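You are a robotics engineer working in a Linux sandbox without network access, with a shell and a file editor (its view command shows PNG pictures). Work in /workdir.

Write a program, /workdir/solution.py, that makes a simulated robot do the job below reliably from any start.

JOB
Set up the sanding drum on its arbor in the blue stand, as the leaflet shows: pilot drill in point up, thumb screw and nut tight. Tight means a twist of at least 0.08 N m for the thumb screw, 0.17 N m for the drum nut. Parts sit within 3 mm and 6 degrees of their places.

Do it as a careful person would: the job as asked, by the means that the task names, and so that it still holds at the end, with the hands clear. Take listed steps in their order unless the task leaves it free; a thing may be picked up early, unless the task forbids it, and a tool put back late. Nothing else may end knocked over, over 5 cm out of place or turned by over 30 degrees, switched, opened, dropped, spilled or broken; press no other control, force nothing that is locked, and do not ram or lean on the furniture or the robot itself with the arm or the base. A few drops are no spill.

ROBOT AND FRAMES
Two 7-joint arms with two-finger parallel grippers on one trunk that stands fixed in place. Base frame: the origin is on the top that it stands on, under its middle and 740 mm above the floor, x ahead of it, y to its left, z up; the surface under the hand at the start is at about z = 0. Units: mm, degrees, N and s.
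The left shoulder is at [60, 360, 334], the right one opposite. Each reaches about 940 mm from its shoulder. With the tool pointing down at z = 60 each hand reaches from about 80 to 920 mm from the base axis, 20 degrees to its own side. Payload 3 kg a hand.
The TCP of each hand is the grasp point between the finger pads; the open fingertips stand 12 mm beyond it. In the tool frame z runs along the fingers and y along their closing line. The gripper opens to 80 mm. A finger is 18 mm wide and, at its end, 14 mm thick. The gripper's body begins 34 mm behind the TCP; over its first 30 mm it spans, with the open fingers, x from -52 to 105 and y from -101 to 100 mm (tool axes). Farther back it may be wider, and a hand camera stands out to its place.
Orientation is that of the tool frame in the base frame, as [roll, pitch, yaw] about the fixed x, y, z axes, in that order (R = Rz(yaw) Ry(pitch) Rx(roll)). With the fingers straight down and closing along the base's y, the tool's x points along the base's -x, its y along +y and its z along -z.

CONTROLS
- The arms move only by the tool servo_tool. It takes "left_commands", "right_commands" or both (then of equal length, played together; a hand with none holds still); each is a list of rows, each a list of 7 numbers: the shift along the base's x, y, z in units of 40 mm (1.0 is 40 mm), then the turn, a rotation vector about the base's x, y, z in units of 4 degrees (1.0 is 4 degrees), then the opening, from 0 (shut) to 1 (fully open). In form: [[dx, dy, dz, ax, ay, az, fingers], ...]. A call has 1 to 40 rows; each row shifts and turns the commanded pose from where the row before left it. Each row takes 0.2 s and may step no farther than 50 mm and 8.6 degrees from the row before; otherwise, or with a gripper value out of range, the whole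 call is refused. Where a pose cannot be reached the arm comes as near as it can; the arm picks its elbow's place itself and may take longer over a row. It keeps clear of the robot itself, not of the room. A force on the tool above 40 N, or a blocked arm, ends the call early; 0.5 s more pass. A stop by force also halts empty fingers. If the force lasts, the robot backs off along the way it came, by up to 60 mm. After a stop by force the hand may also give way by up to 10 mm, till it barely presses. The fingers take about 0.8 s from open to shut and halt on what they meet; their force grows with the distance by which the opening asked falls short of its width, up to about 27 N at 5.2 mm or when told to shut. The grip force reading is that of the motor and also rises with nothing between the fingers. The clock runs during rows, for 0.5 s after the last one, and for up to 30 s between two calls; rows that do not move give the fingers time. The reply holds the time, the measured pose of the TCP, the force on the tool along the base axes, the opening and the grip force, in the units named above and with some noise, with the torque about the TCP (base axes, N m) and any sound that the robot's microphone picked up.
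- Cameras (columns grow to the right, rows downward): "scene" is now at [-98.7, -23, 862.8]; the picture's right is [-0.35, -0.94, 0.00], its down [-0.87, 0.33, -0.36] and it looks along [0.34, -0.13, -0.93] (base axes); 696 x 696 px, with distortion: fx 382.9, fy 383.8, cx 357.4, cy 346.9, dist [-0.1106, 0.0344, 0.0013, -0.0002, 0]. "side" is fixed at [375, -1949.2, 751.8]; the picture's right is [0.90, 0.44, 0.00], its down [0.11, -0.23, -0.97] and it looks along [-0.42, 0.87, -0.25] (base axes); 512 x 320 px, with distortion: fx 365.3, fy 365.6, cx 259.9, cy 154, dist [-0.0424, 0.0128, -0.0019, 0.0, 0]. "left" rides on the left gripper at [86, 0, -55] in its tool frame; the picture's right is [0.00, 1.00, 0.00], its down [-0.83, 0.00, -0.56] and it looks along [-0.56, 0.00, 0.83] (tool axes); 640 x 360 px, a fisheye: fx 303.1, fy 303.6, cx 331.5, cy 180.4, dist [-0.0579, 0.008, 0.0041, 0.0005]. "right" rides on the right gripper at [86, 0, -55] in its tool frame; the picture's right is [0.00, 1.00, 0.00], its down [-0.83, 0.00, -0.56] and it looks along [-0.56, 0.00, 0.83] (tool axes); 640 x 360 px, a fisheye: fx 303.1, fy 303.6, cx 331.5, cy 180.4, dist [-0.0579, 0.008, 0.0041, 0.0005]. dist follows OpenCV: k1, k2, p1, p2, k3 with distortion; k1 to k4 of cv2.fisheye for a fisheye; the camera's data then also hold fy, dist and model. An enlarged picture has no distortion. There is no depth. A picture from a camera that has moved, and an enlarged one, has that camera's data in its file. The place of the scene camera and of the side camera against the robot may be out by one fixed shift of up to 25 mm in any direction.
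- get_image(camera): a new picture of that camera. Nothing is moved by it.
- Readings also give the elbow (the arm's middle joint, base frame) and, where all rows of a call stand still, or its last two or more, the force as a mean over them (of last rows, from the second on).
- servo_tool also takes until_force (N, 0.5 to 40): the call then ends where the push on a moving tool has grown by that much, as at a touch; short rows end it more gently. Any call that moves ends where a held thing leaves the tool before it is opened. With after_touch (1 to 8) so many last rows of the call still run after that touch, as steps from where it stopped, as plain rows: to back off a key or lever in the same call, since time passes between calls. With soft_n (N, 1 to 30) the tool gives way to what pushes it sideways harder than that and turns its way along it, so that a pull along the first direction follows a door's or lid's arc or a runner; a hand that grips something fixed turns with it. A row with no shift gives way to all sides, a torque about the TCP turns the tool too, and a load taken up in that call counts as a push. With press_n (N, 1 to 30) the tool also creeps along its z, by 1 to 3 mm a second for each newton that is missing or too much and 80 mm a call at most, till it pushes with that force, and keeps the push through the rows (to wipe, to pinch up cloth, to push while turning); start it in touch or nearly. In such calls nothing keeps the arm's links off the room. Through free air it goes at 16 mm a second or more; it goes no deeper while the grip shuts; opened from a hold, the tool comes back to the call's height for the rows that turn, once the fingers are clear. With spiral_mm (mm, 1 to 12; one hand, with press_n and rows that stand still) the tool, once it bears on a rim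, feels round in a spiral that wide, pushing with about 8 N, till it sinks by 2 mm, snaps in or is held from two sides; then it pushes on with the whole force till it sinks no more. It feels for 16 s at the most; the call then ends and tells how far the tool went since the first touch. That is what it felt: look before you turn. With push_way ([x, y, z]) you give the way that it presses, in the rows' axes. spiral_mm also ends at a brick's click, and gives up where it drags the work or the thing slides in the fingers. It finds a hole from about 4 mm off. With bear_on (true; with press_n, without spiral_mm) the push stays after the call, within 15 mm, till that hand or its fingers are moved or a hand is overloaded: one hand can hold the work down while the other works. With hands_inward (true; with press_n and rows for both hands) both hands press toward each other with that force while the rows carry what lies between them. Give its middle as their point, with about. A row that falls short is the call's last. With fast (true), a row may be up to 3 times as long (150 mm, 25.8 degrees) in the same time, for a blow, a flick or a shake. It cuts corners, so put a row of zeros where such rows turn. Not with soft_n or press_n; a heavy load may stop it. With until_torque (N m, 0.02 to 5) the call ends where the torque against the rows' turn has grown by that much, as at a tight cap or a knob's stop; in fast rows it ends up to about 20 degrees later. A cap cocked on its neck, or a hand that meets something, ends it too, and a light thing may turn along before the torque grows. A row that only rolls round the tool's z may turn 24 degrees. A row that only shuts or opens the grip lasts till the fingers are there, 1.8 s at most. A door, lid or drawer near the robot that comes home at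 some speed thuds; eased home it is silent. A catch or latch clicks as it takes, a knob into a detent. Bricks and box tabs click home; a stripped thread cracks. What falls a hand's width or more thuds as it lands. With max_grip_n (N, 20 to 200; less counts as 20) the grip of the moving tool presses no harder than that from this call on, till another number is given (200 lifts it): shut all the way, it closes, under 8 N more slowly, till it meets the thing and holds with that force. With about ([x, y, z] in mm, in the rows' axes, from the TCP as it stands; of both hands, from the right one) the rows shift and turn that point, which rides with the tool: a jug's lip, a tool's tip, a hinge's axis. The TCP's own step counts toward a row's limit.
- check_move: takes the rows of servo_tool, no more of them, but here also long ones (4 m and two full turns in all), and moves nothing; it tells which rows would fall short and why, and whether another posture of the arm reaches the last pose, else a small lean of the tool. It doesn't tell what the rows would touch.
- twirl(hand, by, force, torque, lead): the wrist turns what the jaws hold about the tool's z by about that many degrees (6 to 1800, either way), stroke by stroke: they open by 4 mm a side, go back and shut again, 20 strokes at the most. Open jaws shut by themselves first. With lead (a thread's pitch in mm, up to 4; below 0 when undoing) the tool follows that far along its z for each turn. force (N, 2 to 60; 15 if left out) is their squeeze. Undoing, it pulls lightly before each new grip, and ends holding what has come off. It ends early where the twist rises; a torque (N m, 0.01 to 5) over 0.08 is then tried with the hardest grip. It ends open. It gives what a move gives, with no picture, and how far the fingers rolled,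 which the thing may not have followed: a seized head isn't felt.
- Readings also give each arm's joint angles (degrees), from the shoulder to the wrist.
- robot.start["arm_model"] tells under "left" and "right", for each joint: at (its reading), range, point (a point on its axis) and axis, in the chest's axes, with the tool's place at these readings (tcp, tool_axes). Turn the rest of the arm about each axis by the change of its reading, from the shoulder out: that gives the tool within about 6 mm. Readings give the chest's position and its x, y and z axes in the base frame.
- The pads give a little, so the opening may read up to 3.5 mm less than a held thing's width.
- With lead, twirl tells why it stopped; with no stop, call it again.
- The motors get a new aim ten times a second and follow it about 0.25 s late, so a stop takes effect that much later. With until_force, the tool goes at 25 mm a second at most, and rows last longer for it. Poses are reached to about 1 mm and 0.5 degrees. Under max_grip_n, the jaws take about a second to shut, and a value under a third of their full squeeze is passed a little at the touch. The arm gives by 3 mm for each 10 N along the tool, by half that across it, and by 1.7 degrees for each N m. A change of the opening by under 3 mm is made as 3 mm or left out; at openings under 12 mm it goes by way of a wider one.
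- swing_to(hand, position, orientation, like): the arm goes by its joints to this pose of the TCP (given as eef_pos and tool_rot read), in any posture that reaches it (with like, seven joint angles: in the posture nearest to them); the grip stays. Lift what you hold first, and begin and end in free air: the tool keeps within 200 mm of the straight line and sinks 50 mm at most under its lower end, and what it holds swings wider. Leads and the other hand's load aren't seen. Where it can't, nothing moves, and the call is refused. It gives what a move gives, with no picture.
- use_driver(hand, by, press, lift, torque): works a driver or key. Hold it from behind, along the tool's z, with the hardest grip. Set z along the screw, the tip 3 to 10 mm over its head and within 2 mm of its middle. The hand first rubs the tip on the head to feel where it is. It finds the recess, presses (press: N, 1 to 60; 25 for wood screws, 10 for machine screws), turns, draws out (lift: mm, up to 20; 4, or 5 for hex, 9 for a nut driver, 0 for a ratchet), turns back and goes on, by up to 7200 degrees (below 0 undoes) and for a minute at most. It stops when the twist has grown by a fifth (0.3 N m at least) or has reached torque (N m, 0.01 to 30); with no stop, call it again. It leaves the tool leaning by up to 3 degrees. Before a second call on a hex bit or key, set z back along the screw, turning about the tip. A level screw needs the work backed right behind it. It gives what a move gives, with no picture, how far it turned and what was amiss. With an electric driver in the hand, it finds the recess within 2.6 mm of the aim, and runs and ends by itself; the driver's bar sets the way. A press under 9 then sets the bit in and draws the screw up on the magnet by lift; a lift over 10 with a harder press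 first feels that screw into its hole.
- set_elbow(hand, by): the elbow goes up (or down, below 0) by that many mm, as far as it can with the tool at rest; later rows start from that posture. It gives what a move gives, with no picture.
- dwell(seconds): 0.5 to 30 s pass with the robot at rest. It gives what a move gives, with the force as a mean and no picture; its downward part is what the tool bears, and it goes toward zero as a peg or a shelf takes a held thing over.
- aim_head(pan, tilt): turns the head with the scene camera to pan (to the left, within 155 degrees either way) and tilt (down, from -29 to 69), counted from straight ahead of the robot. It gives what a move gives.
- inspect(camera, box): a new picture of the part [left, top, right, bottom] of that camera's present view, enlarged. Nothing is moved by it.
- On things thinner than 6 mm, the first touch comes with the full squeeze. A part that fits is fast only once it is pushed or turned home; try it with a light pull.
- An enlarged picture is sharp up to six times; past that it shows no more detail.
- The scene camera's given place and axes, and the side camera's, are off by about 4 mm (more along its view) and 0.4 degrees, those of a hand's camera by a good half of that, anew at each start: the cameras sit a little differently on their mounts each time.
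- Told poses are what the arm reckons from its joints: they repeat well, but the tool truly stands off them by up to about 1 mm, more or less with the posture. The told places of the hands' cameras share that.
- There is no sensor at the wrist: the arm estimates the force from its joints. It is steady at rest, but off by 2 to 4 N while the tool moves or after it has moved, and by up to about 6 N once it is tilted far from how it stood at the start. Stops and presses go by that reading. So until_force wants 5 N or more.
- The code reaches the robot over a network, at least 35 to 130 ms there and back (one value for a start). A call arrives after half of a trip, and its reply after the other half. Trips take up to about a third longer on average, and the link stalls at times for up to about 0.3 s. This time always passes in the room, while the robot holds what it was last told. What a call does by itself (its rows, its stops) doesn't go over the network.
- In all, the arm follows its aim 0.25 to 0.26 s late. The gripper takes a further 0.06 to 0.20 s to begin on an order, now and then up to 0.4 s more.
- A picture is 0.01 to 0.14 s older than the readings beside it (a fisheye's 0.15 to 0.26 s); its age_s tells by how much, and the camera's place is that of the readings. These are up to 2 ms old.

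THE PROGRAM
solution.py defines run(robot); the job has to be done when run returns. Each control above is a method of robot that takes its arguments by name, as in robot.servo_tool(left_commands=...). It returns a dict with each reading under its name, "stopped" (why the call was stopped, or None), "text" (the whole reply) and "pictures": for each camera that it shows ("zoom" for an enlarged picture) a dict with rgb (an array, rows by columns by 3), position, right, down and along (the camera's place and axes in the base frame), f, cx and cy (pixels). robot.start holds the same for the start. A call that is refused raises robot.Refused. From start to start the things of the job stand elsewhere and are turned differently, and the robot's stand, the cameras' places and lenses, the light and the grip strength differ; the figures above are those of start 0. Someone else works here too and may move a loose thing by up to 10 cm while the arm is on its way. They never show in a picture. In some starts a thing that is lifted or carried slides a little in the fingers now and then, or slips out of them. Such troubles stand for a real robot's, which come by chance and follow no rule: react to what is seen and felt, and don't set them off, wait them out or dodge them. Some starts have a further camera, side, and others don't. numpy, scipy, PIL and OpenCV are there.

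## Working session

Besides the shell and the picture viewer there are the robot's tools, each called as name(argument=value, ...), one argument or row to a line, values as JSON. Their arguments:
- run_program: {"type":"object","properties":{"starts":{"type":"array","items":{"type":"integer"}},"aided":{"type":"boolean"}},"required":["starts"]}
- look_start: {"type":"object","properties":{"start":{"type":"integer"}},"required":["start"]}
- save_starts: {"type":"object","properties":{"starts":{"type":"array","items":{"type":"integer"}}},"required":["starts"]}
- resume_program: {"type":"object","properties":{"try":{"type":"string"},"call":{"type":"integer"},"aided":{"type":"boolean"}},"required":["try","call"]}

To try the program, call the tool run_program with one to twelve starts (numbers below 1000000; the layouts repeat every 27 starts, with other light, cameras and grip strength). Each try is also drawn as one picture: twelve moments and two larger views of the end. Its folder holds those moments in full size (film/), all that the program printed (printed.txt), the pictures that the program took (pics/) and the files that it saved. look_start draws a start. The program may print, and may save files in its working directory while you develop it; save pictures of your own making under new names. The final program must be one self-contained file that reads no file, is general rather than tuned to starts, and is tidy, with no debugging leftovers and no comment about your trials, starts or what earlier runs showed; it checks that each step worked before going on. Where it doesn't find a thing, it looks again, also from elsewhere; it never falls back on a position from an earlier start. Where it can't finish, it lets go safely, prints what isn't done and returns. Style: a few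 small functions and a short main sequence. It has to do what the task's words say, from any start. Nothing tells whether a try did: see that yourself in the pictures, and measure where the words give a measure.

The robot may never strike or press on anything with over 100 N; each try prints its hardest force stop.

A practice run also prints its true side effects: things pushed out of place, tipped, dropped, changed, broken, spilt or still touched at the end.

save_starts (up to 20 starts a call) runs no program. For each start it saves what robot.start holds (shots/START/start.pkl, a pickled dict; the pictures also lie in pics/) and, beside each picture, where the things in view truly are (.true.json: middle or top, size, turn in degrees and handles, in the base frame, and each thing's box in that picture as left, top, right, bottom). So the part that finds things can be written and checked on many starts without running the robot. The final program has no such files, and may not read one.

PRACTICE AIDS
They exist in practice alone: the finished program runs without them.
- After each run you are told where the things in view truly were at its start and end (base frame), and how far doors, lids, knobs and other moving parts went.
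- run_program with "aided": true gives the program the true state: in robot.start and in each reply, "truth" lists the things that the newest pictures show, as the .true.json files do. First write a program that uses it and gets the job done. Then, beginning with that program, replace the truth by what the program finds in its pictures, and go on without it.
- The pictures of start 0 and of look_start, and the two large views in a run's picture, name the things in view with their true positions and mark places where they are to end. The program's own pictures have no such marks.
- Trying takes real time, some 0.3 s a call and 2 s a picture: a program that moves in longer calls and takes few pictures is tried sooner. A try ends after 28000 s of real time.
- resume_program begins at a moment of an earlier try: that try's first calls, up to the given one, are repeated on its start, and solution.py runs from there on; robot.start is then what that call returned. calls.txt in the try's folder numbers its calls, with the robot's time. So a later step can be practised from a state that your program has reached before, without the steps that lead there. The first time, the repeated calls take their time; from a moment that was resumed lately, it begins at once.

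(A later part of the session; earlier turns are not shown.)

View /workdir/runs/054_start34/film.png

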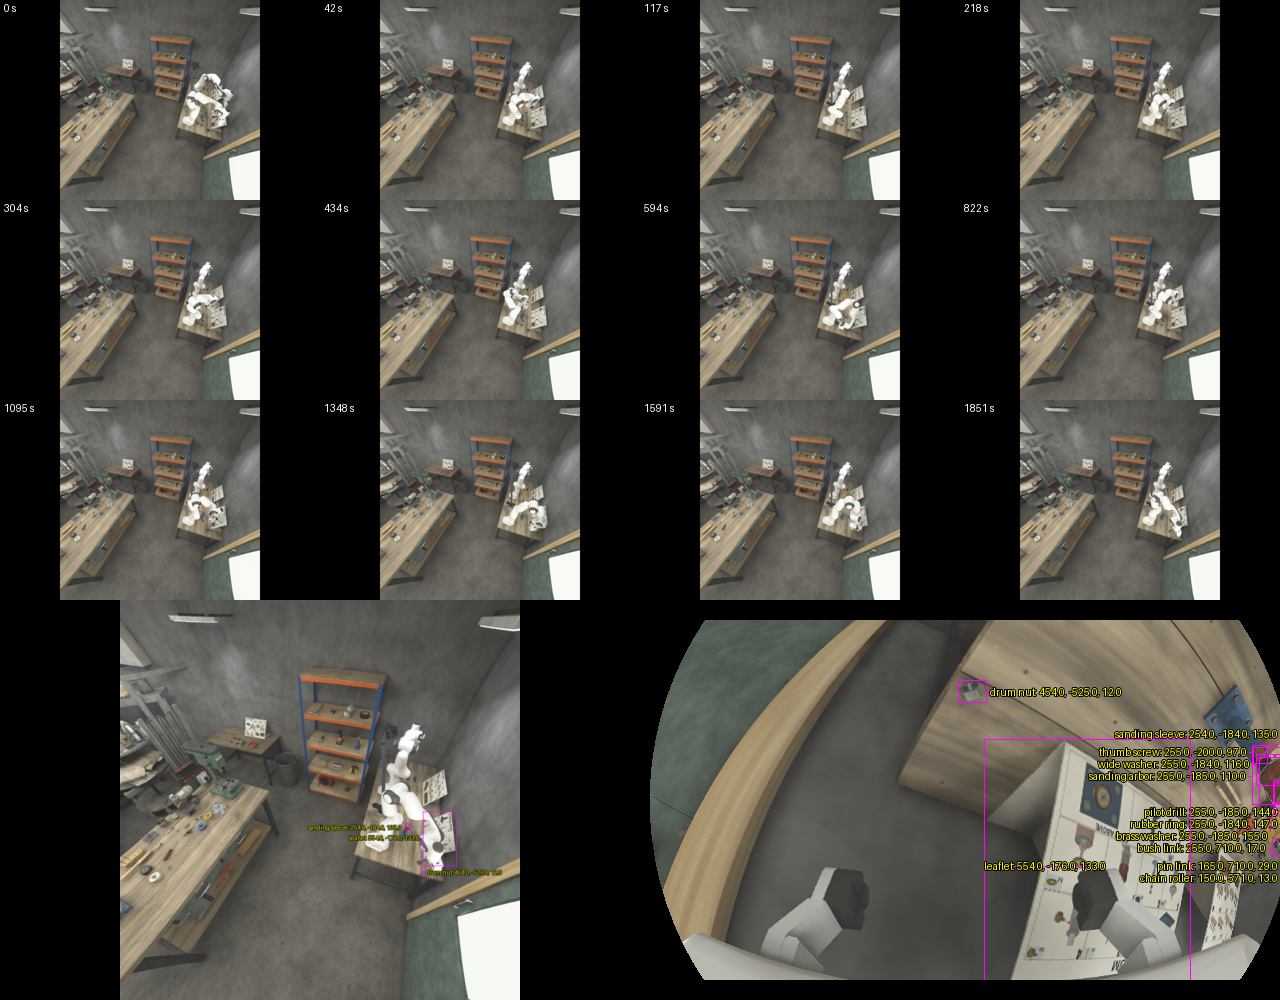

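```bash
cd /workdir && wc -l src/*.py && cat src/a_base.py src/b_shapes.py
```

```text
  219 src/a_base.py
  236 src/b_shapes.py
  195 src/c_survey.py
  256 src/d_bench.py
  357 src/e_handling.py
  356 src/f_steps.py
 1619 total
"""Set up the sanding drum on its arbor in the blue stand. Lengths in mm, angles in degrees, base frame."""
import warnings
from contextlib import suppress
from copy import copy
from dataclasses import dataclass, field
from itertools import cycle, product

import cv2
import numpy as np
from scipy.ndimage import gaussian_filter1d, maximum_filter, minimum_filter
from scipy.spatial import cKDTree
from scipy.spatial.transform import Rotation

warnings.filterwarnings("ignore", "Gimbal lock")

X, Y, Z = np.eye(3)
SHOULDER = np.array([60.0, -360.0, 0.0])
UPPER_ARM, FOREARM, FULL_OPENING = 326.6, 392.8, 80.0


class Failed(Exception):
    """A step did not work."""


def log(*a): pass


# ---------------------------------------------------------------- geometry

def norm(v):
    return np.linalg.norm(v, axis=-1)


def unit(v):
    return v / norm(v)[..., None]


def wrap(angle, period=360):
    return (angle + period / 2) % period - period / 2


def turn(axis, angle):
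    return Rotation.from_rotvec(np.asarray(axis) * angle, degrees=True).as_matrix()


def rotvec(matrix):
    return Rotation.from_matrix(matrix).as_rotvec(degrees=True)


def down(yaw, lean=0):
    """Fingers down, camera behind them as seen along yaw; lean swings the fingers toward the camera's side."""
    return turn(Z, yaw) @ np.diag([-1.0, 1, -1]) @ turn(Y, lean)


def bearing(v):
    return np.degrees(np.arctan2(v[1], v[0]))


def angle_between(a, b):
    return np.degrees(np.arccos(np.clip(unit(a) @ unit(b), -1, 1)))


def at_height(p, z):
    return np.array([p[0], p[1], z], float)


# ---------------------------------------------------------------- the working hand and its camera

class View:
    """An enlarged picture with its pinhole camera."""

    def __init__(self, picture, tool, mount):
        self.tool, self.f, self.middle = tool, picture["f"], np.array([picture["cx"], picture["cy"]])
        self.told_origin = np.array(picture["position"], float)
        self.told_axes = Rotation.from_matrix(np.array([picture[k] for k in ("right", "down", "along")]).T).as_matrix()
        self.rgb, self.fields = np.asarray(picture["rgb"], np.uint8), {}
        self.correct(mount)
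        log('view', self)

    def correct(self, mount):
        """mount: the shift and the turn of the camera on its mount, in the tool's axes."""
        self.origin = self.told_origin + self.tool @ mount[:3]
        self.axes = turn(self.tool @ mount[3:], 1) @ self.told_axes

    def edges(self, blur, power):
        if power not in self.fields:
            self.fields[power] = edge_field(self.rgb, power)
        return cv2.GaussianBlur(self.fields[power], (0, 0), max(blur, 0.3))

    def pixels(self, points):
        p = (points - self.origin) @ self.axes
        return self.middle + self.f * p[..., :2] / np.maximum(p[..., 2:], 1)

    def shows(self, points, margin=2):
        uv = self.pixels(points)
        return ((uv > margin) & (uv < np.array(self.rgb.shape[1::-1]) - 1 - margin)).all(-1)


class Hand:
    """The right hand: p, R and width are its latest readings, held is what it holds, in the tool's frame."""

    def __init__(self, robot):
        self.robot, self.opening, self.mount = robot, FULL_OPENING, np.zeros(6)
        self.held = self.seen = None
        self.note(robot.dwell(seconds=0.5))
        self.lens = robot.get_image(camera="right")["pictures"]["right"]
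        self.eye = (np.array(self.lens["position"]) - self.p) @ self.R
        self.eye_axes = self.R.T @ np.array([self.lens[k] for k in ("right", "down", "along")]).T

    def note(self, reply):
        self.p, self.R = pose_in(reply, "right")
        self.width, self.torque, self.joints = reply["right_grip_width"], np.array(reply["right_ft_torque"]), reply["right_joint angles"]
        log('reply', reply)
        return reply["stopped"]

    def play(self, steps, rest=2, start=None, **options):
        """Runs through poses and openings, and stands for so many rows; tells why it was stopped, if it was."""
        rows, pose = [], start or (self.p, self.R)
        for step in (*steps, *[None] * rest):
            if np.isscalar(step):
                self.opening = min(step, FULL_OPENING)
            before, pose = pose, step if isinstance(step, tuple) else pose
            rows += rows_through([before, pose], self.opening)
        for first in range(0, len(rows), 40):
            stopped = self.note(self.robot.servo_tool(right_commands=rows[first:first + 40], **options))
            if stopped:
                log('stopped', stopped[:75], self.p)
                return stopped

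    def move(self, p, R=None, step=40, **options):
        return self.play(line((self.p, self.R), (p, self.R if R is None else R), step), **options)

    def is_at(self, p, R, slack):
        return norm(self.p - p) < slack and norm(rotvec(R @ self.R.T)) < slack

    def settle(self, p, R):
        """Makes up for the joints' friction with a few small corrections."""
        for _ in range(4):
            if not self.is_at(p, R, 0.3):
                self.move(p, R, step=15)
        if not self.is_at(p, R, 1.5):
            raise Failed("the arm does not reach its aim")

    def feel_to(self, p, R=None, force=8):
        """Goes slowly straight to p, or till it touches something; tells how far short it ended."""
        way = unit(p - self.p + 1e-6)
        near = p - way * min(8, norm(p - self.p))
        R = self.R if R is None else R
        self.play(line((self.p, self.R), (near, R), 4) + line((near, R), (p, R), 2), until_force=force)
        return (p - self.p) @ way

    def grip(self, opening, force=200):
        self.play([opening], max_grip_n=force)

    def enlarge(self, middle, corners):
        """An enlarged picture of a box, whose corners are given in focal lengths from its middle pixel."""
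        size = np.tile(self.lens["rgb"].shape[1::-1], 2)
        box = np.clip(np.tile(middle, 2) + self.lens["f"] * np.array(corners), 0, size)
        picture = self.robot.inspect(camera="right", box=[int(x) for x in box])["pictures"]["zoom"]
        return View(picture, self.R, self.mount)

    def look(self, point, radius):
        """An enlarged picture of what lies within the radius of the point."""
        p, lens = ((point - self.p) @ self.R - self.eye) @ self.eye_axes, self.lens
        matrix = np.array([[lens["f"], 0, lens["cx"]], [0, lens["fy"], lens["cy"]], [0, 0, 1]])
        middle = cv2.fisheye.distortPoints((p[:2] / p[2]).reshape(1, 1, 2), matrix, np.array(lens["dist"], float))[0, 0]
        half = np.clip(radius / norm(p), 0.17, 0.5)
        middle = np.clip(middle, half * lens["f"], np.array(lens["rgb"].shape[1::-1]) - half * lens["f"])
        return self.enlarge(middle, [-half, -half, half, half])


def pose_in(reply, side):
    return np.array(reply[side + "_eef_pos"], float), Rotation.from_euler("xyz", reply[side + "_tool_rot"], degrees=True).as_matrix()


def line(start, end, step=40, angle=8):
    """Poses along the straight way from one pose to another."""
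    (p0, R0), (p1, R1) = start, end
    w = rotvec(R1 @ R0.T)
    n = int(max(norm(p1 - p0) / step, norm(w) / angle)) + 1
    return [(p0 + (p1 - p0) * k / n, turn(w, k / n) @ R0) for k in range(1, n + 1)]


def through(corners, step=40):
    return [pose for start, end in zip(corners, corners[1:]) for pose in line(start, end, step, min(step / 4, 8))]


def rows_through(poses, opening):
    return [np.r_[(p1 - p0) / 40, rotvec(R1 @ R0.T) / 4, opening / FULL_OPENING].tolist() for (p0, R0), (p1, R1) in zip(poses, poses[1:])]


def swing(robot, side, p, R, like):
    angles = Rotation.from_matrix(R).as_euler("xyz", degrees=True)
    return robot.swing_to(hand=side, position=p.tolist(), orientation=angles.tolist(), like=[float(x) for x in like])


def posture(p, R):
    """For a pose of the tool, with the elbow upright: the wrist's place, the forearm's direction and the joint angles.

    Where both forearm and fingers are steep the arm swivels its elbow, and the wrist hangs as if the forearm were less steep."""
    flange, fingers = p - 207 * R[:, 2] - at_height(SHOULDER, 334), R[:, 2]
    slope, steepest = unit(flange - 270 * Z), np.interp(-fingers[2], (0.2, 0.6), (125, 55))
    for _ in range(3):
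        back = unit(fingers * (slope @ fingers) - slope)
        wrist = flange + 88 * back
        outward, span = unit(wrist * [1, 1, 0]), norm(wrist)
        cosines = (span ** 2 + np.array([-1, 1]) * (FOREARM ** 2 - UPPER_ARM ** 2)) / (2 * span) / [UPPER_ARM, FOREARM]
        rise, fall = np.degrees(np.arccos(np.clip(cosines, -1, 1)) + np.array([1, -1]) * np.arcsin(wrist[2] / span)) + [14.6, 12.1]
        forearm, slope = (outward * np.cos(angle) - Z * np.sin(angle) for angle in np.radians([fall, min(fall, steepest)]))
    roll = bearing([fingers @ unit(slope * slope[2] - Z), fingers @ [-outward[1], outward[0], 0]])
    joints = [bearing(wrist), 90 - rise, 0, rise + fall, roll, angle_between(slope, fingers), wrap(45 - bearing(back @ R)) - 45]
    return wrist + at_height(SHOULDER, 334), forearm, joints


def strain(joints):
    """Nought where the arm is at ease, more toward the limits of its joints, and infinite beyond them."""
    *_, elbow, roll, bend, spin = joints
    excess = max((elbow - 164) / 6.5, (70 - elbow) / 22, (abs(roll) - 110) / 30, (20 - bend) / 12, (abs(spin + 45) - 115) / 30, 0)
    return 3 * excess if excess < 1 else np.inf
# ---------------------------------------------------------------- shapes, and fitting them to pictures

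class Shape:
    """A turned part: the corners (radius, height) of its outside and of its bore; radii named in flats are hexagons.

    stem is the radius of a lower end that shows only when the part has fallen over."""

    def __init__(self, name, outside, bore=(), flats=(), stem=0):
        self.name, self.outside, self.bore, self.flats = name, np.array(outside, float), np.reshape(bore, (-1, 2)), flats
        self.whole = Shape(name, [(stem, 0), (stem, outside[0][1]), *outside], bore) if stem else self
        self.radius, self.height = self.outside.max(0)
        self.size = max(self.radius, np.ptp(self.outside[:, 1]) / 2)

    def rim(self, radius, z):
        count = 6 * max(3, int(radius / 2))
        angle = (np.arange(count) + 0.5) * 2 * np.pi / count + np.pi / 6
        normal = np.round(angle * 3 / np.pi) * np.pi / 3 if radius in self.flats else angle
        reach = radius / np.cos(angle - normal)
        return np.c_[reach * np.cos(angle), reach * np.sin(angle), 0 * angle + z, -np.sin(normal), np.cos(normal), 0 * angle]

    def contains(self, points):
        r, z = norm(points[..., :2]), points[..., 2]
        across = r * np.cos(wrap(np.arctan2(points[..., 1], points[..., 0]), np.pi / 3))
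        inside = (z > self.outside[0, 1]) & (z < self.height)
        for corners, sign in ((self.outside, 1), (self.bore, -1)):
            if len(corners):
                wall = np.interp(z, corners[:, 1], corners[:, 0], left=-1)
                inside &= sign * (wall - (across if corners[-1, 0] in self.flats else r)) > 0.03
        return inside

    def outline(self, eye):
        """Points and directions of the edges that an eye sees, all in the shape's own frame."""
        edges = [self.rim(*corner) for corner in (*self.outside, *self.bore)]
        for (radius, bottom), (next_radius, top) in zip(self.outside, self.outside[1:]):
            if radius == next_radius and norm(eye[:2]) > 2 * radius:
                angles = np.arctan2(eye[1], eye[0]) + np.array([-1, 1]) * np.arccos(radius / norm(eye[:2]))
                if radius in self.flats:
                    angles, radius = np.radians(range(30, 360, 60)), radius / np.cos(np.pi / 6)
                heights = np.arange(bottom + 1, top, 2 * norm(eye) / norm(eye[:2]))
                edges += [[[radius * np.cos(angle), radius * np.sin(angle), z, 0, 0, 1]] for angle, z in product(angles, heights)]
        edges = np.concatenate(edges)
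        rays = edges[:, None, :3] + unit(eye - edges[:, None, :3]) * np.geomspace(0.4, 90, 26)[:, None]
        seen = ~self.contains(rays).any(1)
        return edges[seen, :3], edges[seen, 3:]


STAND = Shape("stand", [(16.8, 14), (16.8, 84.6), (16.4, 85)], [(5.7, 50), (5.7, 83.8), (6.9, 85)], flats=(5.7, 6.9))
ARBOR = Shape("sanding arbor", [(13, 30), (13, 55), (16.5, 55), (16.5, 58.3), (8, 58.5), (8, 108.4), (6.5, 110)],
              [(3.3, 34), (3.3, 108.4), (4.8, 110)], stem=5.9)
SPINDLE = Shape("spindle", [(8, 100), (8, 108.4), (6.5, 110)], [(3.3, 100), (3.3, 108.4), (4.8, 110)])
SIDE_HOLE = Shape("side hole", [(5.2, 13), (5.2, 13.6)], [(3.2, 13.4)])
DRILL = Shape("pilot drill", [(2.9, 0), (2.9, 106.5)])
DRILL_END = Shape("pilot drill", [(2.9, 77), (2.9, 106.5)])
SCREW = Shape("thumb screw", [(8.85, 14.1), (8.85, 23.3), (8.3, 24)], stem=3)
WIDE_WASHER = Shape("wide washer", [(23.4, 0.6), (23.4, 2.4), (22.8, 3)], [(8.3, 0.6), (8.3, 2.4), (8.9, 3)])
RING = Shape("rubber ring", [(18.8, 1.5), (18.8, 10.5), (17.3, 12)], [(8.25, 1.5), (8.25, 10.5), (9.75, 12)])
SLEEVE = Shape("sanding sleeve", [(21.5, 0), (21.5, 36)], [(19.3, 0), (19.3, 36)])
BRASS_WASHER = Shape("brass washer", [(17, 0.6), (17, 2.4), (16.4, 3)], [(8.3, 0.6), (8.3, 2.4), (8.9, 3)])
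DRUM = Shape("drum, with room to spare", [(30, 30), (30, 104), (15, 104), (15, 116), (10, 116), (10, 150)])
FINGERTIPS = Shape("fingertips", [(12, 0), (12, 1)])
NUT = Shape("drum nut", [(11.9, 0), (11.9, 11)], [(8.15, 0), (8.15, 11)], flats=(11.9,))
IN_BLOCK, BLOCK_TOP, DRILL_IN_BLOCK = (DRILL, SCREW), 34, 4


@dataclass(eq=False)
class Thing:
    """A shape with the middle of its bottom at p and its axes R; match tells how well its outline was seen."""
    shape: Shape
    p: np.ndarray
    R: np.ndarray = field(default_factory=lambda: np.eye(3))
    match: float = 0.0

    def at(self, height):
        return self.p + height * self.R[:, 2]

    def spun(self, angle):
        return Thing(self.shape, self.p, self.R @ turn(Z, angle), self.match)

    def moved(self, p, R=np.eye(3)):
        """The same thing as seen from outside the frame (p, R) that it is given in."""
        return Thing(self.shape, p + R @ self.p, R @ self.R, self.match)

    def within(self, p, R):
        """The same thing as seen in the frame (p, R)."""
        return self.moved(-p @ R, R.T)

    def skin(self):
        """Points all over its side."""
        radii, heights = self.body.outside.T
        levels = np.linspace(heights[0], heights[-1], int(np.ptp(heights) / 6) + 2)
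        rims = [self.shape.rim(np.interp(z, heights, radii), z)[:, :3] for z in (*levels, heights[radii.argmax()] + 0.01)]
        return self.p + np.concatenate(rims) @ self.R.T

    @property
    def tilt(self):
        return angle_between(self.R[:, 2], Z)

    @property
    def middle(self):
        return self.at(self.shape.height - np.ptp(self.shape.outside[:, 1]) / 2)

    @property
    def fallen(self):
        return self.tilt > 50 and self.p[2] < 70

    @property
    def up(self):
        """The way in which it is lifted from its place."""
        return Z if self.fallen else self.R[:, 2]

    @property
    def body(self):
        return self.shape.whole if self.fallen else self.shape

    @property
    def lowest(self):
        return self.p[2] + (self.shape.whole.outside @ [-norm(self.R[:2, 2]), self.R[2, 2]]).min()


def lying(shape, place, yaw, tilt, match=0.0):
    """The shape at rest with that tilt, its middle over the place and its top toward yaw."""
    thing = Thing(shape, np.zeros(3), turn(Z, yaw) @ turn(Y, tilt), match)
    return thing.moved(place - at_height(thing.middle, thing.lowest))


def edge_field(rgb, power):
    """Each pixel's edge direction as a doubled angle; power 1 makes all clear edges count alike."""
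    lab = cv2.GaussianBlur(cv2.cvtColor(rgb.astype(np.float32) / 255, cv2.COLOR_RGB2Lab), (0, 0), 1.1) * np.float32([1, 1.5, 1.5])
    gx, gy = cv2.Sobel(lab, -1, 1, 0) / 8, cv2.Sobel(lab, -1, 0, 1) / 8
    energy = (gx * gx + gy * gy).sum(-1)
    floor = np.float32(max(6 * np.median(energy), 0.15))
    return np.dstack([(gx * gx - gy * gy).sum(-1), 2 * (gx * gy).sum(-1)]) / ((energy + floor) ** np.float32(power))[..., None]


def agreement(thing, view, blur, power):
    """A function that rates shifts and turns of a thing by how well its outline then lies on the view's edges."""
    top = thing.at(thing.shape.height)
    edges = view.edges(blur * view.f / max((top - view.origin) @ view.axes[:, 2], 30), power)
    points, along = thing.body.outline((view.origin - thing.p) @ thing.R)
    points, along = (points - thing.shape.height * Z) @ thing.R.T, along @ thing.R.T
    seen = view.shows(top + points)
    pairs = np.concatenate([points[seen], points[seen] + 0.1 * along[seen]])

    def rate(changes):
        if not seen.any():
            return np.zeros(len(changes))
        turns = Rotation.from_rotvec(changes[:, 3:], degrees=True).as_matrix()
        uv, ahead = np.split(view.pixels(top + changes[:, None, :3] + pairs @ turns.transpose(0, 2, 1)), 2, 1)
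        du, dv = np.moveaxis(ahead - uv, -1, 0)
        cos, sin = np.moveaxis(cv2.remap(edges, uv.astype(np.float32), None, cv2.INTER_LINEAR), -1, 0)
        return ((cos * (dv * dv - du * du) - 2 * sin * du * dv) / (du * du + dv * dv + 1e-12)).sum(1)
    return rate, seen.sum()


def fit(thing, views, spread, axes=np.eye(3)):
    """The pose nearby at which the outline agrees best with the views; spread is the doubt along and about the axes."""
    random, height = np.random.default_rng(0), thing.shape.height
    scale = np.kron(np.eye(2), axes) * spread
    mean, cov, seen = np.zeros(6), np.eye(6), thing
    for stage, blur in enumerate((1.2, 0.5, 0.2)):
        rates, origin = [agreement(seen, view, blur, 0.75 if stage else 1)[0] for view in views], mean
        for count in (200 if stage else 600, 200, 200, 200):
            tries = np.clip(random.multivariate_normal(mean, cov, count), -4, 4)
            rating = sum((rate((tries - origin) @ scale.T) for rate in rates), np.zeros(count))
            best = tries[np.argsort(0.007 * rating.max() * norm(tries * np.sign(spread)) ** 2 - rating)[:20]]
            mean, cov = best.mean(0), 1.3 * np.cov(best.T) + 0.08 * cov
        shift, angles = np.split(scale @ mean, 2)
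        R = turn(angles, 1) @ thing.R
        seen = Thing(thing.shape, thing.at(height) + shift - height * R[:, 2], R)
        cov = 3 * cov + 0.002 * np.eye(6)
    seen.match = match(seen, views)
    return seen


def best_shift(thing, views, shifts, blur):
    """The thing at whichever of the shifts its outline fits best."""
    rated = [agreement(thing, view, blur, 1) for view in views]
    rating = sum((rate(np.pad(shifts, [(0, 0), (0, 3)])) for rate, _ in rated), np.zeros(len(shifts)))
    rating /= max(sum(count for _, count in rated), 20)
    return Thing(thing.shape, thing.p + shifts[rating.argmax()], thing.R, rating.max())


def refit_fallen(thing, views):
    """Fits a thing that has fallen over; a long one may be higher at either end, and a short one lie any way."""
    shape, place, yaw = thing.shape, at_height(thing.middle, BLOCK_TOP * (thing.lowest > 22)), bearing(thing.R[:, 2])
    if shape.size > 30:
        reach, poses = 6, product([yaw], range(72, 109, 6))
    elif shape is SCREW:
        reach, poses = 18, [(0, 180), *product(range(0, 360, 15), (65, 90, 110))]
    else:
        reach, poses = 18, product(range(0, 180, 15), [90])
    shifts = np.mgrid[-reach:reach + 1:1.5, -reach:reach + 1:1.5, 0:9:2].reshape(3, -1).T
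    tries = [best_shift(one, views, shifts, 0.8) for one in (thing, *[lying(shape, place, *pose) for pose in poses])]
    tilt = min(150 / shape.height, 5)
    tries = [fit(one, views, [1, 1, 2, tilt, tilt, 0], one.R) for one in sorted(tries, key=lambda one: -one.match)[:4]]
    return max(tries, key=lambda one: one.match)


def refit_standing(thing, views):
    """Fits a thing that stands; washers may lie aslant, and the nut any way round."""
    tilt, spin, tries = 1 if thing.shape.height > 15 else 6, 0, [thing]
    if thing.shape is NUT:
        spin, tries = 8, [thing.spun(angle) for angle in (0, 20, 40)]
    elif thing.shape.height < 15 and match(thing, views, 0.6) < 0.7:
        tries += [Thing(thing.shape, at_height(thing.p, 8), turn(axis, 20)) for axis in (X, Y, -X, -Y)]
    return max((fit(one, views, [2, 2, 3 * (thing.shape not in IN_BLOCK), tilt, tilt, spin]) for one in tries), key=lambda one: one.match)


def refit(thing, views):
    """Fits a thing that is known to a few millimetres; an outline that does almost as well shifted or turned counts little."""
    seen = (refit_fallen if thing.fallen else refit_standing)(thing, views)
    shifted = best_shift(seen, views, np.array([3 * turn(Z, angle)[0] for angle in range(0, 360, 30)]), 0.2)
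    limits = [] if seen.shape is DRILL else [0.17 + 4 * (seen.match - shifted.match)]
    if seen.shape is NUT and not thing.fallen:
        limits.append(5 * (seen.match - match(seen.spun(30), views)))
    return Thing(seen.shape, seen.p, seen.R, min([seen.match, *limits]))


def match(thing, views, blur=0.2):
    rated = [agreement(thing, view, blur, 1) for view in views]
    return sum(rate(np.zeros((1, 6)))[0] for rate, _ in rated) / max(sum(count for _, count in rated), 20)


def camera_mount(views, stands):
    """The camera's error on its mount and the stand's place that explain where each view shows the stand."""
    rows = [np.diag([0.3, 0.3, 0.3, 3, 3, 3, 0, 0, 0])]
    values = [np.zeros(9)]
    for view, stand in zip(views, stands):
        top = stand.at(STAND.height)
        sight = unit(top - view.origin)
        weight = (np.eye(3) - 0.99 * np.outer(sight, sight)) / 0.15
        swing = np.radians(np.cross(view.tool.T, top - view.origin).T)
        rows.append(weight @ np.c_[-view.tool, -swing, np.diag([1, 1, 0])])
        values.append(weight @ (top - STAND.height * Z))
    solution = np.linalg.lstsq(np.concatenate(rows), np.concatenate(values), rcond=None)[0]
    return solution[:6], solution[6:]
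```

```bash
cd /workdir && cat src/c_survey.py
```

```text
# ---------------------------------------------------------------- finding things on the bench

BENCH = np.stack(np.meshgrid(np.arange(-60.0, 800), np.arange(-800.0, 400), indexing="ij"), -1)

# For each shape: the circles (radius, height) that show from above, a circle on its face, and that face's least and
# greatest brightness, redness and yellowness against the bench.
STEEL, DARK = ([-0.6, -0.2, -0.25], [1, -0.02, -0.02]), ([-1.2, -0.2, -0.28], [-0.05, -0.02, -0.04])
BRASS = [-0.5, -0.15, 0.1], [1, 0.25, 0.9]
LOOKS = {STAND: ([(16.8, 85), (6, 85)], (12, 85), ([-0.6, -0.6, -0.6], [0.5, -0.17, -0.2])),
         ARBOR: ([(16.5, 58), (7.8, 109), (3.8, 109)], (13, 58), DARK),
         DRILL: ([], (2, 106), BRASS),
         SCREW: ([(8.8, 24)], (7.5, 24), BRASS),
         WIDE_WASHER: ([(23.2, 3), (8.6, 3)], (16, 3), STEEL),
         RING: ([(18.8, 10), (18.8, 3), (8.3, 10)], (14, 12), DARK),
         SLEEVE: ([(21.5, 36), (19.3, 36)], (20.4, 36), ([-1, 0.05, -0.15], [0.2, 0.7, 0.12])),
         BRASS_WASHER: ([(16.8, 3), (8.6, 3)], (12.7, 3), BRASS),
         NUT: ([(12.4, 10), (8.2, 10)], (10, 11), STEEL)}

# For each shape: the heights at which it may stand, and the tilts and heights at which it may lie after a fall.
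FLOORS = {STAND: (0,), ARBOR: (0, 8), SCREW: (22,), WIDE_WASHER: (0, 6, 12), RING: (0, 8), SLEEVE: (0, 8), BRASS_WASHER: (0, 6, 12),
          NUT: (0, 8)}
RESTS = {ARBOR: [(82, 0)], DRILL: [(90, 1), (72, 0)], SCREW: [*product((80, 180), (0, BLOCK_TOP))], RING: [(90, 0)], SLEEVE: [(90, 0)],
         NUT: [(90, 0)]}


def colours(rgb):
    """Log brightness, redness and yellowness."""
    r, g, b = np.moveaxis(np.log(rgb.astype(np.float32) + 4), -1, 0)
    return np.stack([(r + g + b) / 3, r - g, g - b], -1)


def sample(picture, pixels):
    return cv2.remap(picture, pixels.astype(np.float32), None, cv2.INTER_LINEAR, borderMode=cv2.BORDER_REPLICATE)


def colour_miss(colour, low, high):
    return norm((colour - np.clip(colour, low, high)) * [0.3, 1, 1])


def face(thing):
    """Points where a thing shows its colour from above."""
    shape, (radius, top) = thing.shape, LOOKS[thing.shape][1]
    circles = [(0.6 * radius, z) for z in np.linspace(shape.outside[0, 1] + 2, top - 2, 12)] if 50 < thing.tilt < 130 else [(radius, top)]
    return thing.p + np.concatenate([shape.rim(*circle)[:, :3] for circle in circles]) @ thing.R.T


def stencil_mean(layer, points, weights=1):
    """For each cell of the bench: the layer's weighted mean over the points, counted from that cell."""
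    reach = int(abs(points[:, :2]).max()) + 4
    stencil = np.zeros((2 * reach + 1,) * 2, np.float32)
    np.add.at(stencil, tuple(reach + points[:, :2].round().astype(int).T), weights / len(points))
    return cv2.filter2D(layer, -1, cv2.GaussianBlur(stencil, (0, 0), 0.8))


def peaks(score, least):
    cells = np.argwhere((score == maximum_filter(score, 17)) & (score > least))
    return map(tuple, cells[np.argsort(-score[tuple(cells.T)])[:40]])


def point_on_top(drill, views):
    """A lying drill with its ends the right way round: the flutes make the half toward the point uneven."""
    points, halves = drill.p + np.mgrid[-1:2:2, -1:2:2, 8:100].reshape(3, 4, -1).transpose(1, 2, 0) @ drill.R.T, np.zeros(2)
    for view in views:
        brightness = sample(colours(view.rgb)[..., 0], view.pixels(points))
        steps = abs(brightness[:, 4:] - brightness[:, :-4])
        halves += steps[:, :32].mean(), steps[:, -32:].mean()
    log('halves', halves)
    return drill if halves[1] > halves[0] else Thing(DRILL, drill.at(DRILL.height), drill.R @ turn(X, 180), drill.match)


def rod_contrast(places, heights, view):
    """How much an upright rod of the drill's thickness at each place stands out from what is on both sides of it."""
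    across = unit(np.cross(np.pad(places - view.origin[:2], [(0, 0), (0, 1)]), Z))[:, None]
    axes = np.pad(places, [(0, 0), (0, 1)])[:, None] + np.outer(heights, Z)
    picture = colours(cv2.blur(view.rgb, (3, 3))) * np.float32([0.3, 1, 1])
    left, *middle, right = (sample(picture, view.pixels(axes + offset * across)) for offset in (-4.5, -1.3, 1.3, 4.5))
    agreed = ((middle[0] - left) * (middle[1] - right)).sum(-1)
    return np.sqrt(np.maximum(agreed, 0)).clip(0, 0.3).mean(1)


def drill_near(point, views):
    """The upright rod that shows best within a hand's width of the point."""
    places = point[:2] + np.mgrid[-70:71:1.0, -70:71:1.0].reshape(2, -1).T
    contrast = np.prod([rod_contrast(places, range(40, 105, 4), view) for view in views], 0)
    log('rod', np.sqrt(contrast.max()), np.sqrt(contrast[norm(places - places[contrast.argmax()]) > 10].max()))
    drill = refit(Thing(DRILL, at_height(places[contrast.argmax()], DRILL_IN_BLOCK)), views)
    return Thing(DRILL, drill.p, drill.R, 2.4 * np.sqrt(contrast.max()))


def laid_flat(views, z):
    """For each view: the part of the bench's grid that it covers at height z, its picture there, and where it holds."""
    plane = np.dstack([BENCH, np.full(BENCH.shape[:2], z)])
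    for view in views:
        cells = 20 * np.argwhere(view.shows(plane[::20, ::20]))
        if len(cells):
            part = tuple(slice(max(low - 20, 0), high + 20) for low, high in zip(cells.min(0), cells.max(0)))
            yield part, sample(view.rgb, view.pixels(plane[part])), view.shows(plane[part])


def mosaic(views, z, measure, depth):
    total = np.zeros((*BENCH.shape[:2], depth + 1), np.float32)
    for part, rgb, seen in laid_flat(views, z):
        total[part] += np.dstack([measure(rgb), seen]) * seen[..., None]
    return total[..., :-1] / np.maximum(total[..., -1:], 1)


def opened(mask, size):
    return maximum_filter(minimum_filter(mask, size), size)


def columns(cells, height):
    """Points that fill upright columns from their tops down."""
    tops = np.c_[cells, height + np.zeros(len(cells))]
    return np.concatenate([tops[tops[:, 2] >= drop] - drop * Z for drop in range(0, 500, 25)])


class Survey:
    """Pictures of the bench from above, and the search for things in them."""

    def __init__(self, views):
        self.views, self.layers = views, {}
        self.wood = np.median(mosaic(views, 0, colours, 3)[180:460, 400:900], (0, 1))

    def edges(self, z):
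        if z not in self.layers:
            self.layers[z] = cv2.split(mosaic(self.views, z, lambda rgb: edge_field(rgb, 1), 2))
        return self.layers[z]

    def circles(self, radius, z):
        """How well a level circle at this height fits round each cell."""
        v, u = np.mgrid[-30:31, -30:31]
        band, angle = np.exp(-0.5 * ((np.hypot(u, v) - radius) / 0.8) ** 2), 2 * np.arctan2(v, u)
        return sum(cv2.filter2D(layer, -1, band * wave(angle) / band.sum()) for layer, wave in zip(self.edges(z), (np.cos, np.sin)))

    def outlines(self, thing, z):
        """How well the outline of a thing at the origin, as seen from straight above, fits round each cell."""
        points, along = thing.body.outline((900 * Z - thing.p) @ thing.R)
        points, along = thing.p + points @ thing.R.T, along @ thing.R.T
        angle = 2 * np.arctan2(along[:, 0], along[:, 1])
        return -sum(stencil_mean(layer, points, wave(angle)) for layer, wave in zip(self.edges(z), (np.cos, np.sin)))

    def off_colour(self, thing):
        """How far the thing's face is from its shape's colour, in the view where it is nearest."""
        points, misses = face(thing), [9]
        for view in self.views:
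            if view.shows(points).mean() > 0.7:
                u, v = view.pixels(points[view.shows(points)]).round().astype(int).T
                misses.append(np.percentile(colour_miss(colours(view.rgb[v, u]) - self.wood, *LOOKS[thing.shape][2]), 60))
        return min(misses)

    def showing(self, thing):
        return [view for view in self.views if view.shows(thing.at(thing.shape.height), 15)]

    def rated(self, guesses):
        """The first few guesses that have about the right colour, each fitted and rated; more for washers, which may lie aslant."""
        guesses = enumerate(thing for thing in guesses if self.off_colour(thing) < 0.2)
        found = [refit(thing, self.showing(thing)) for rank, thing in guesses if rank < (16 if thing.shape.height < 5 else 6)]
        for thing in found:
            thing.match -= 2 * self.off_colour(thing)
        return found

    def search(self, shape):
        """The places where the shape seems to stand, the best first."""
        scores = np.array([np.mean([self.circles(r, floor + z) for r, z in LOOKS[shape][0]], 0) for floor in FLOORS[shape]])
        floors = np.array(FLOORS[shape])[scores.argmax(0)]
        return [Thing(shape, at_height(BENCH[cell], floors[cell])) for cell in peaks(scores.max(0), 0.15)]

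    def fallen(self, shape, first):
        """The places where the shape seems to lie on its side, the best first; what the first survey showed too hardly counts."""
        found = []
        for tilt, floor in RESTS.get(shape, ()):
            z = round(lying(shape, floor * Z, 0, tilt).middle[2])
            now, then = (mosaic(survey.views, z, colours, 3) - survey.wood for survey in (self, first))
            new = colour_miss(now, minimum_filter(then, (11, 11, 1)), maximum_filter(then, (11, 11, 1))) > 0.025
            new &= then[..., 0] > -first.wood[0]
            coloured = np.float32((colour_miss(now, *LOOKS[shape][2]) < 0.04) * (0.1 + 0.9 * new))
            best, yaws = np.zeros((2, *coloured.shape))
            for yaw in np.arange(0, 360, 160 / shape.size):
                thing = lying(shape, floor * Z, yaw, tilt)
                score = self.outlines(thing, z) * stencil_mean(coloured, face(thing))
                yaws[score > best], best = yaw, np.maximum(best, score)
            found += [lying(shape, at_height(BENCH[cell], floor), yaws[cell], tilt, best[cell]) for cell in peaks(best, 0.1)]
        return sorted(found, key=lambda thing: -thing.match)

    def obstacles(self, front):
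        """Points on whatever lies on the wood, and in the leaflets and the wall that rise somewhere beyond x = front."""
        wood, x = np.zeros(BENCH.shape[:2], bool), BENCH[..., 0]
        for part, rgb, seen in laid_flat(self.views, 0):
            wood[part] |= seen & (norm((colours(cv2.blur(rgb, (3, 3))) - self.wood)[..., 1:]) < 0.075)
        low = opened(~wood, 5)
        wood = opened(~low, 21)
        height = np.minimum(2 * np.maximum.accumulate(opened(~wood & (x > front), (35, 75))).cumsum(0), 270)
        height[x > x[opened(wood, 61)].max()] = 475
        tall = (height > 0) & (BENCH % 15 == 0).all(-1)
        return columns(BENCH[low & (BENCH % 4 == 0).all(-1)], 12), columns(BENCH[tall], height[tall])
```

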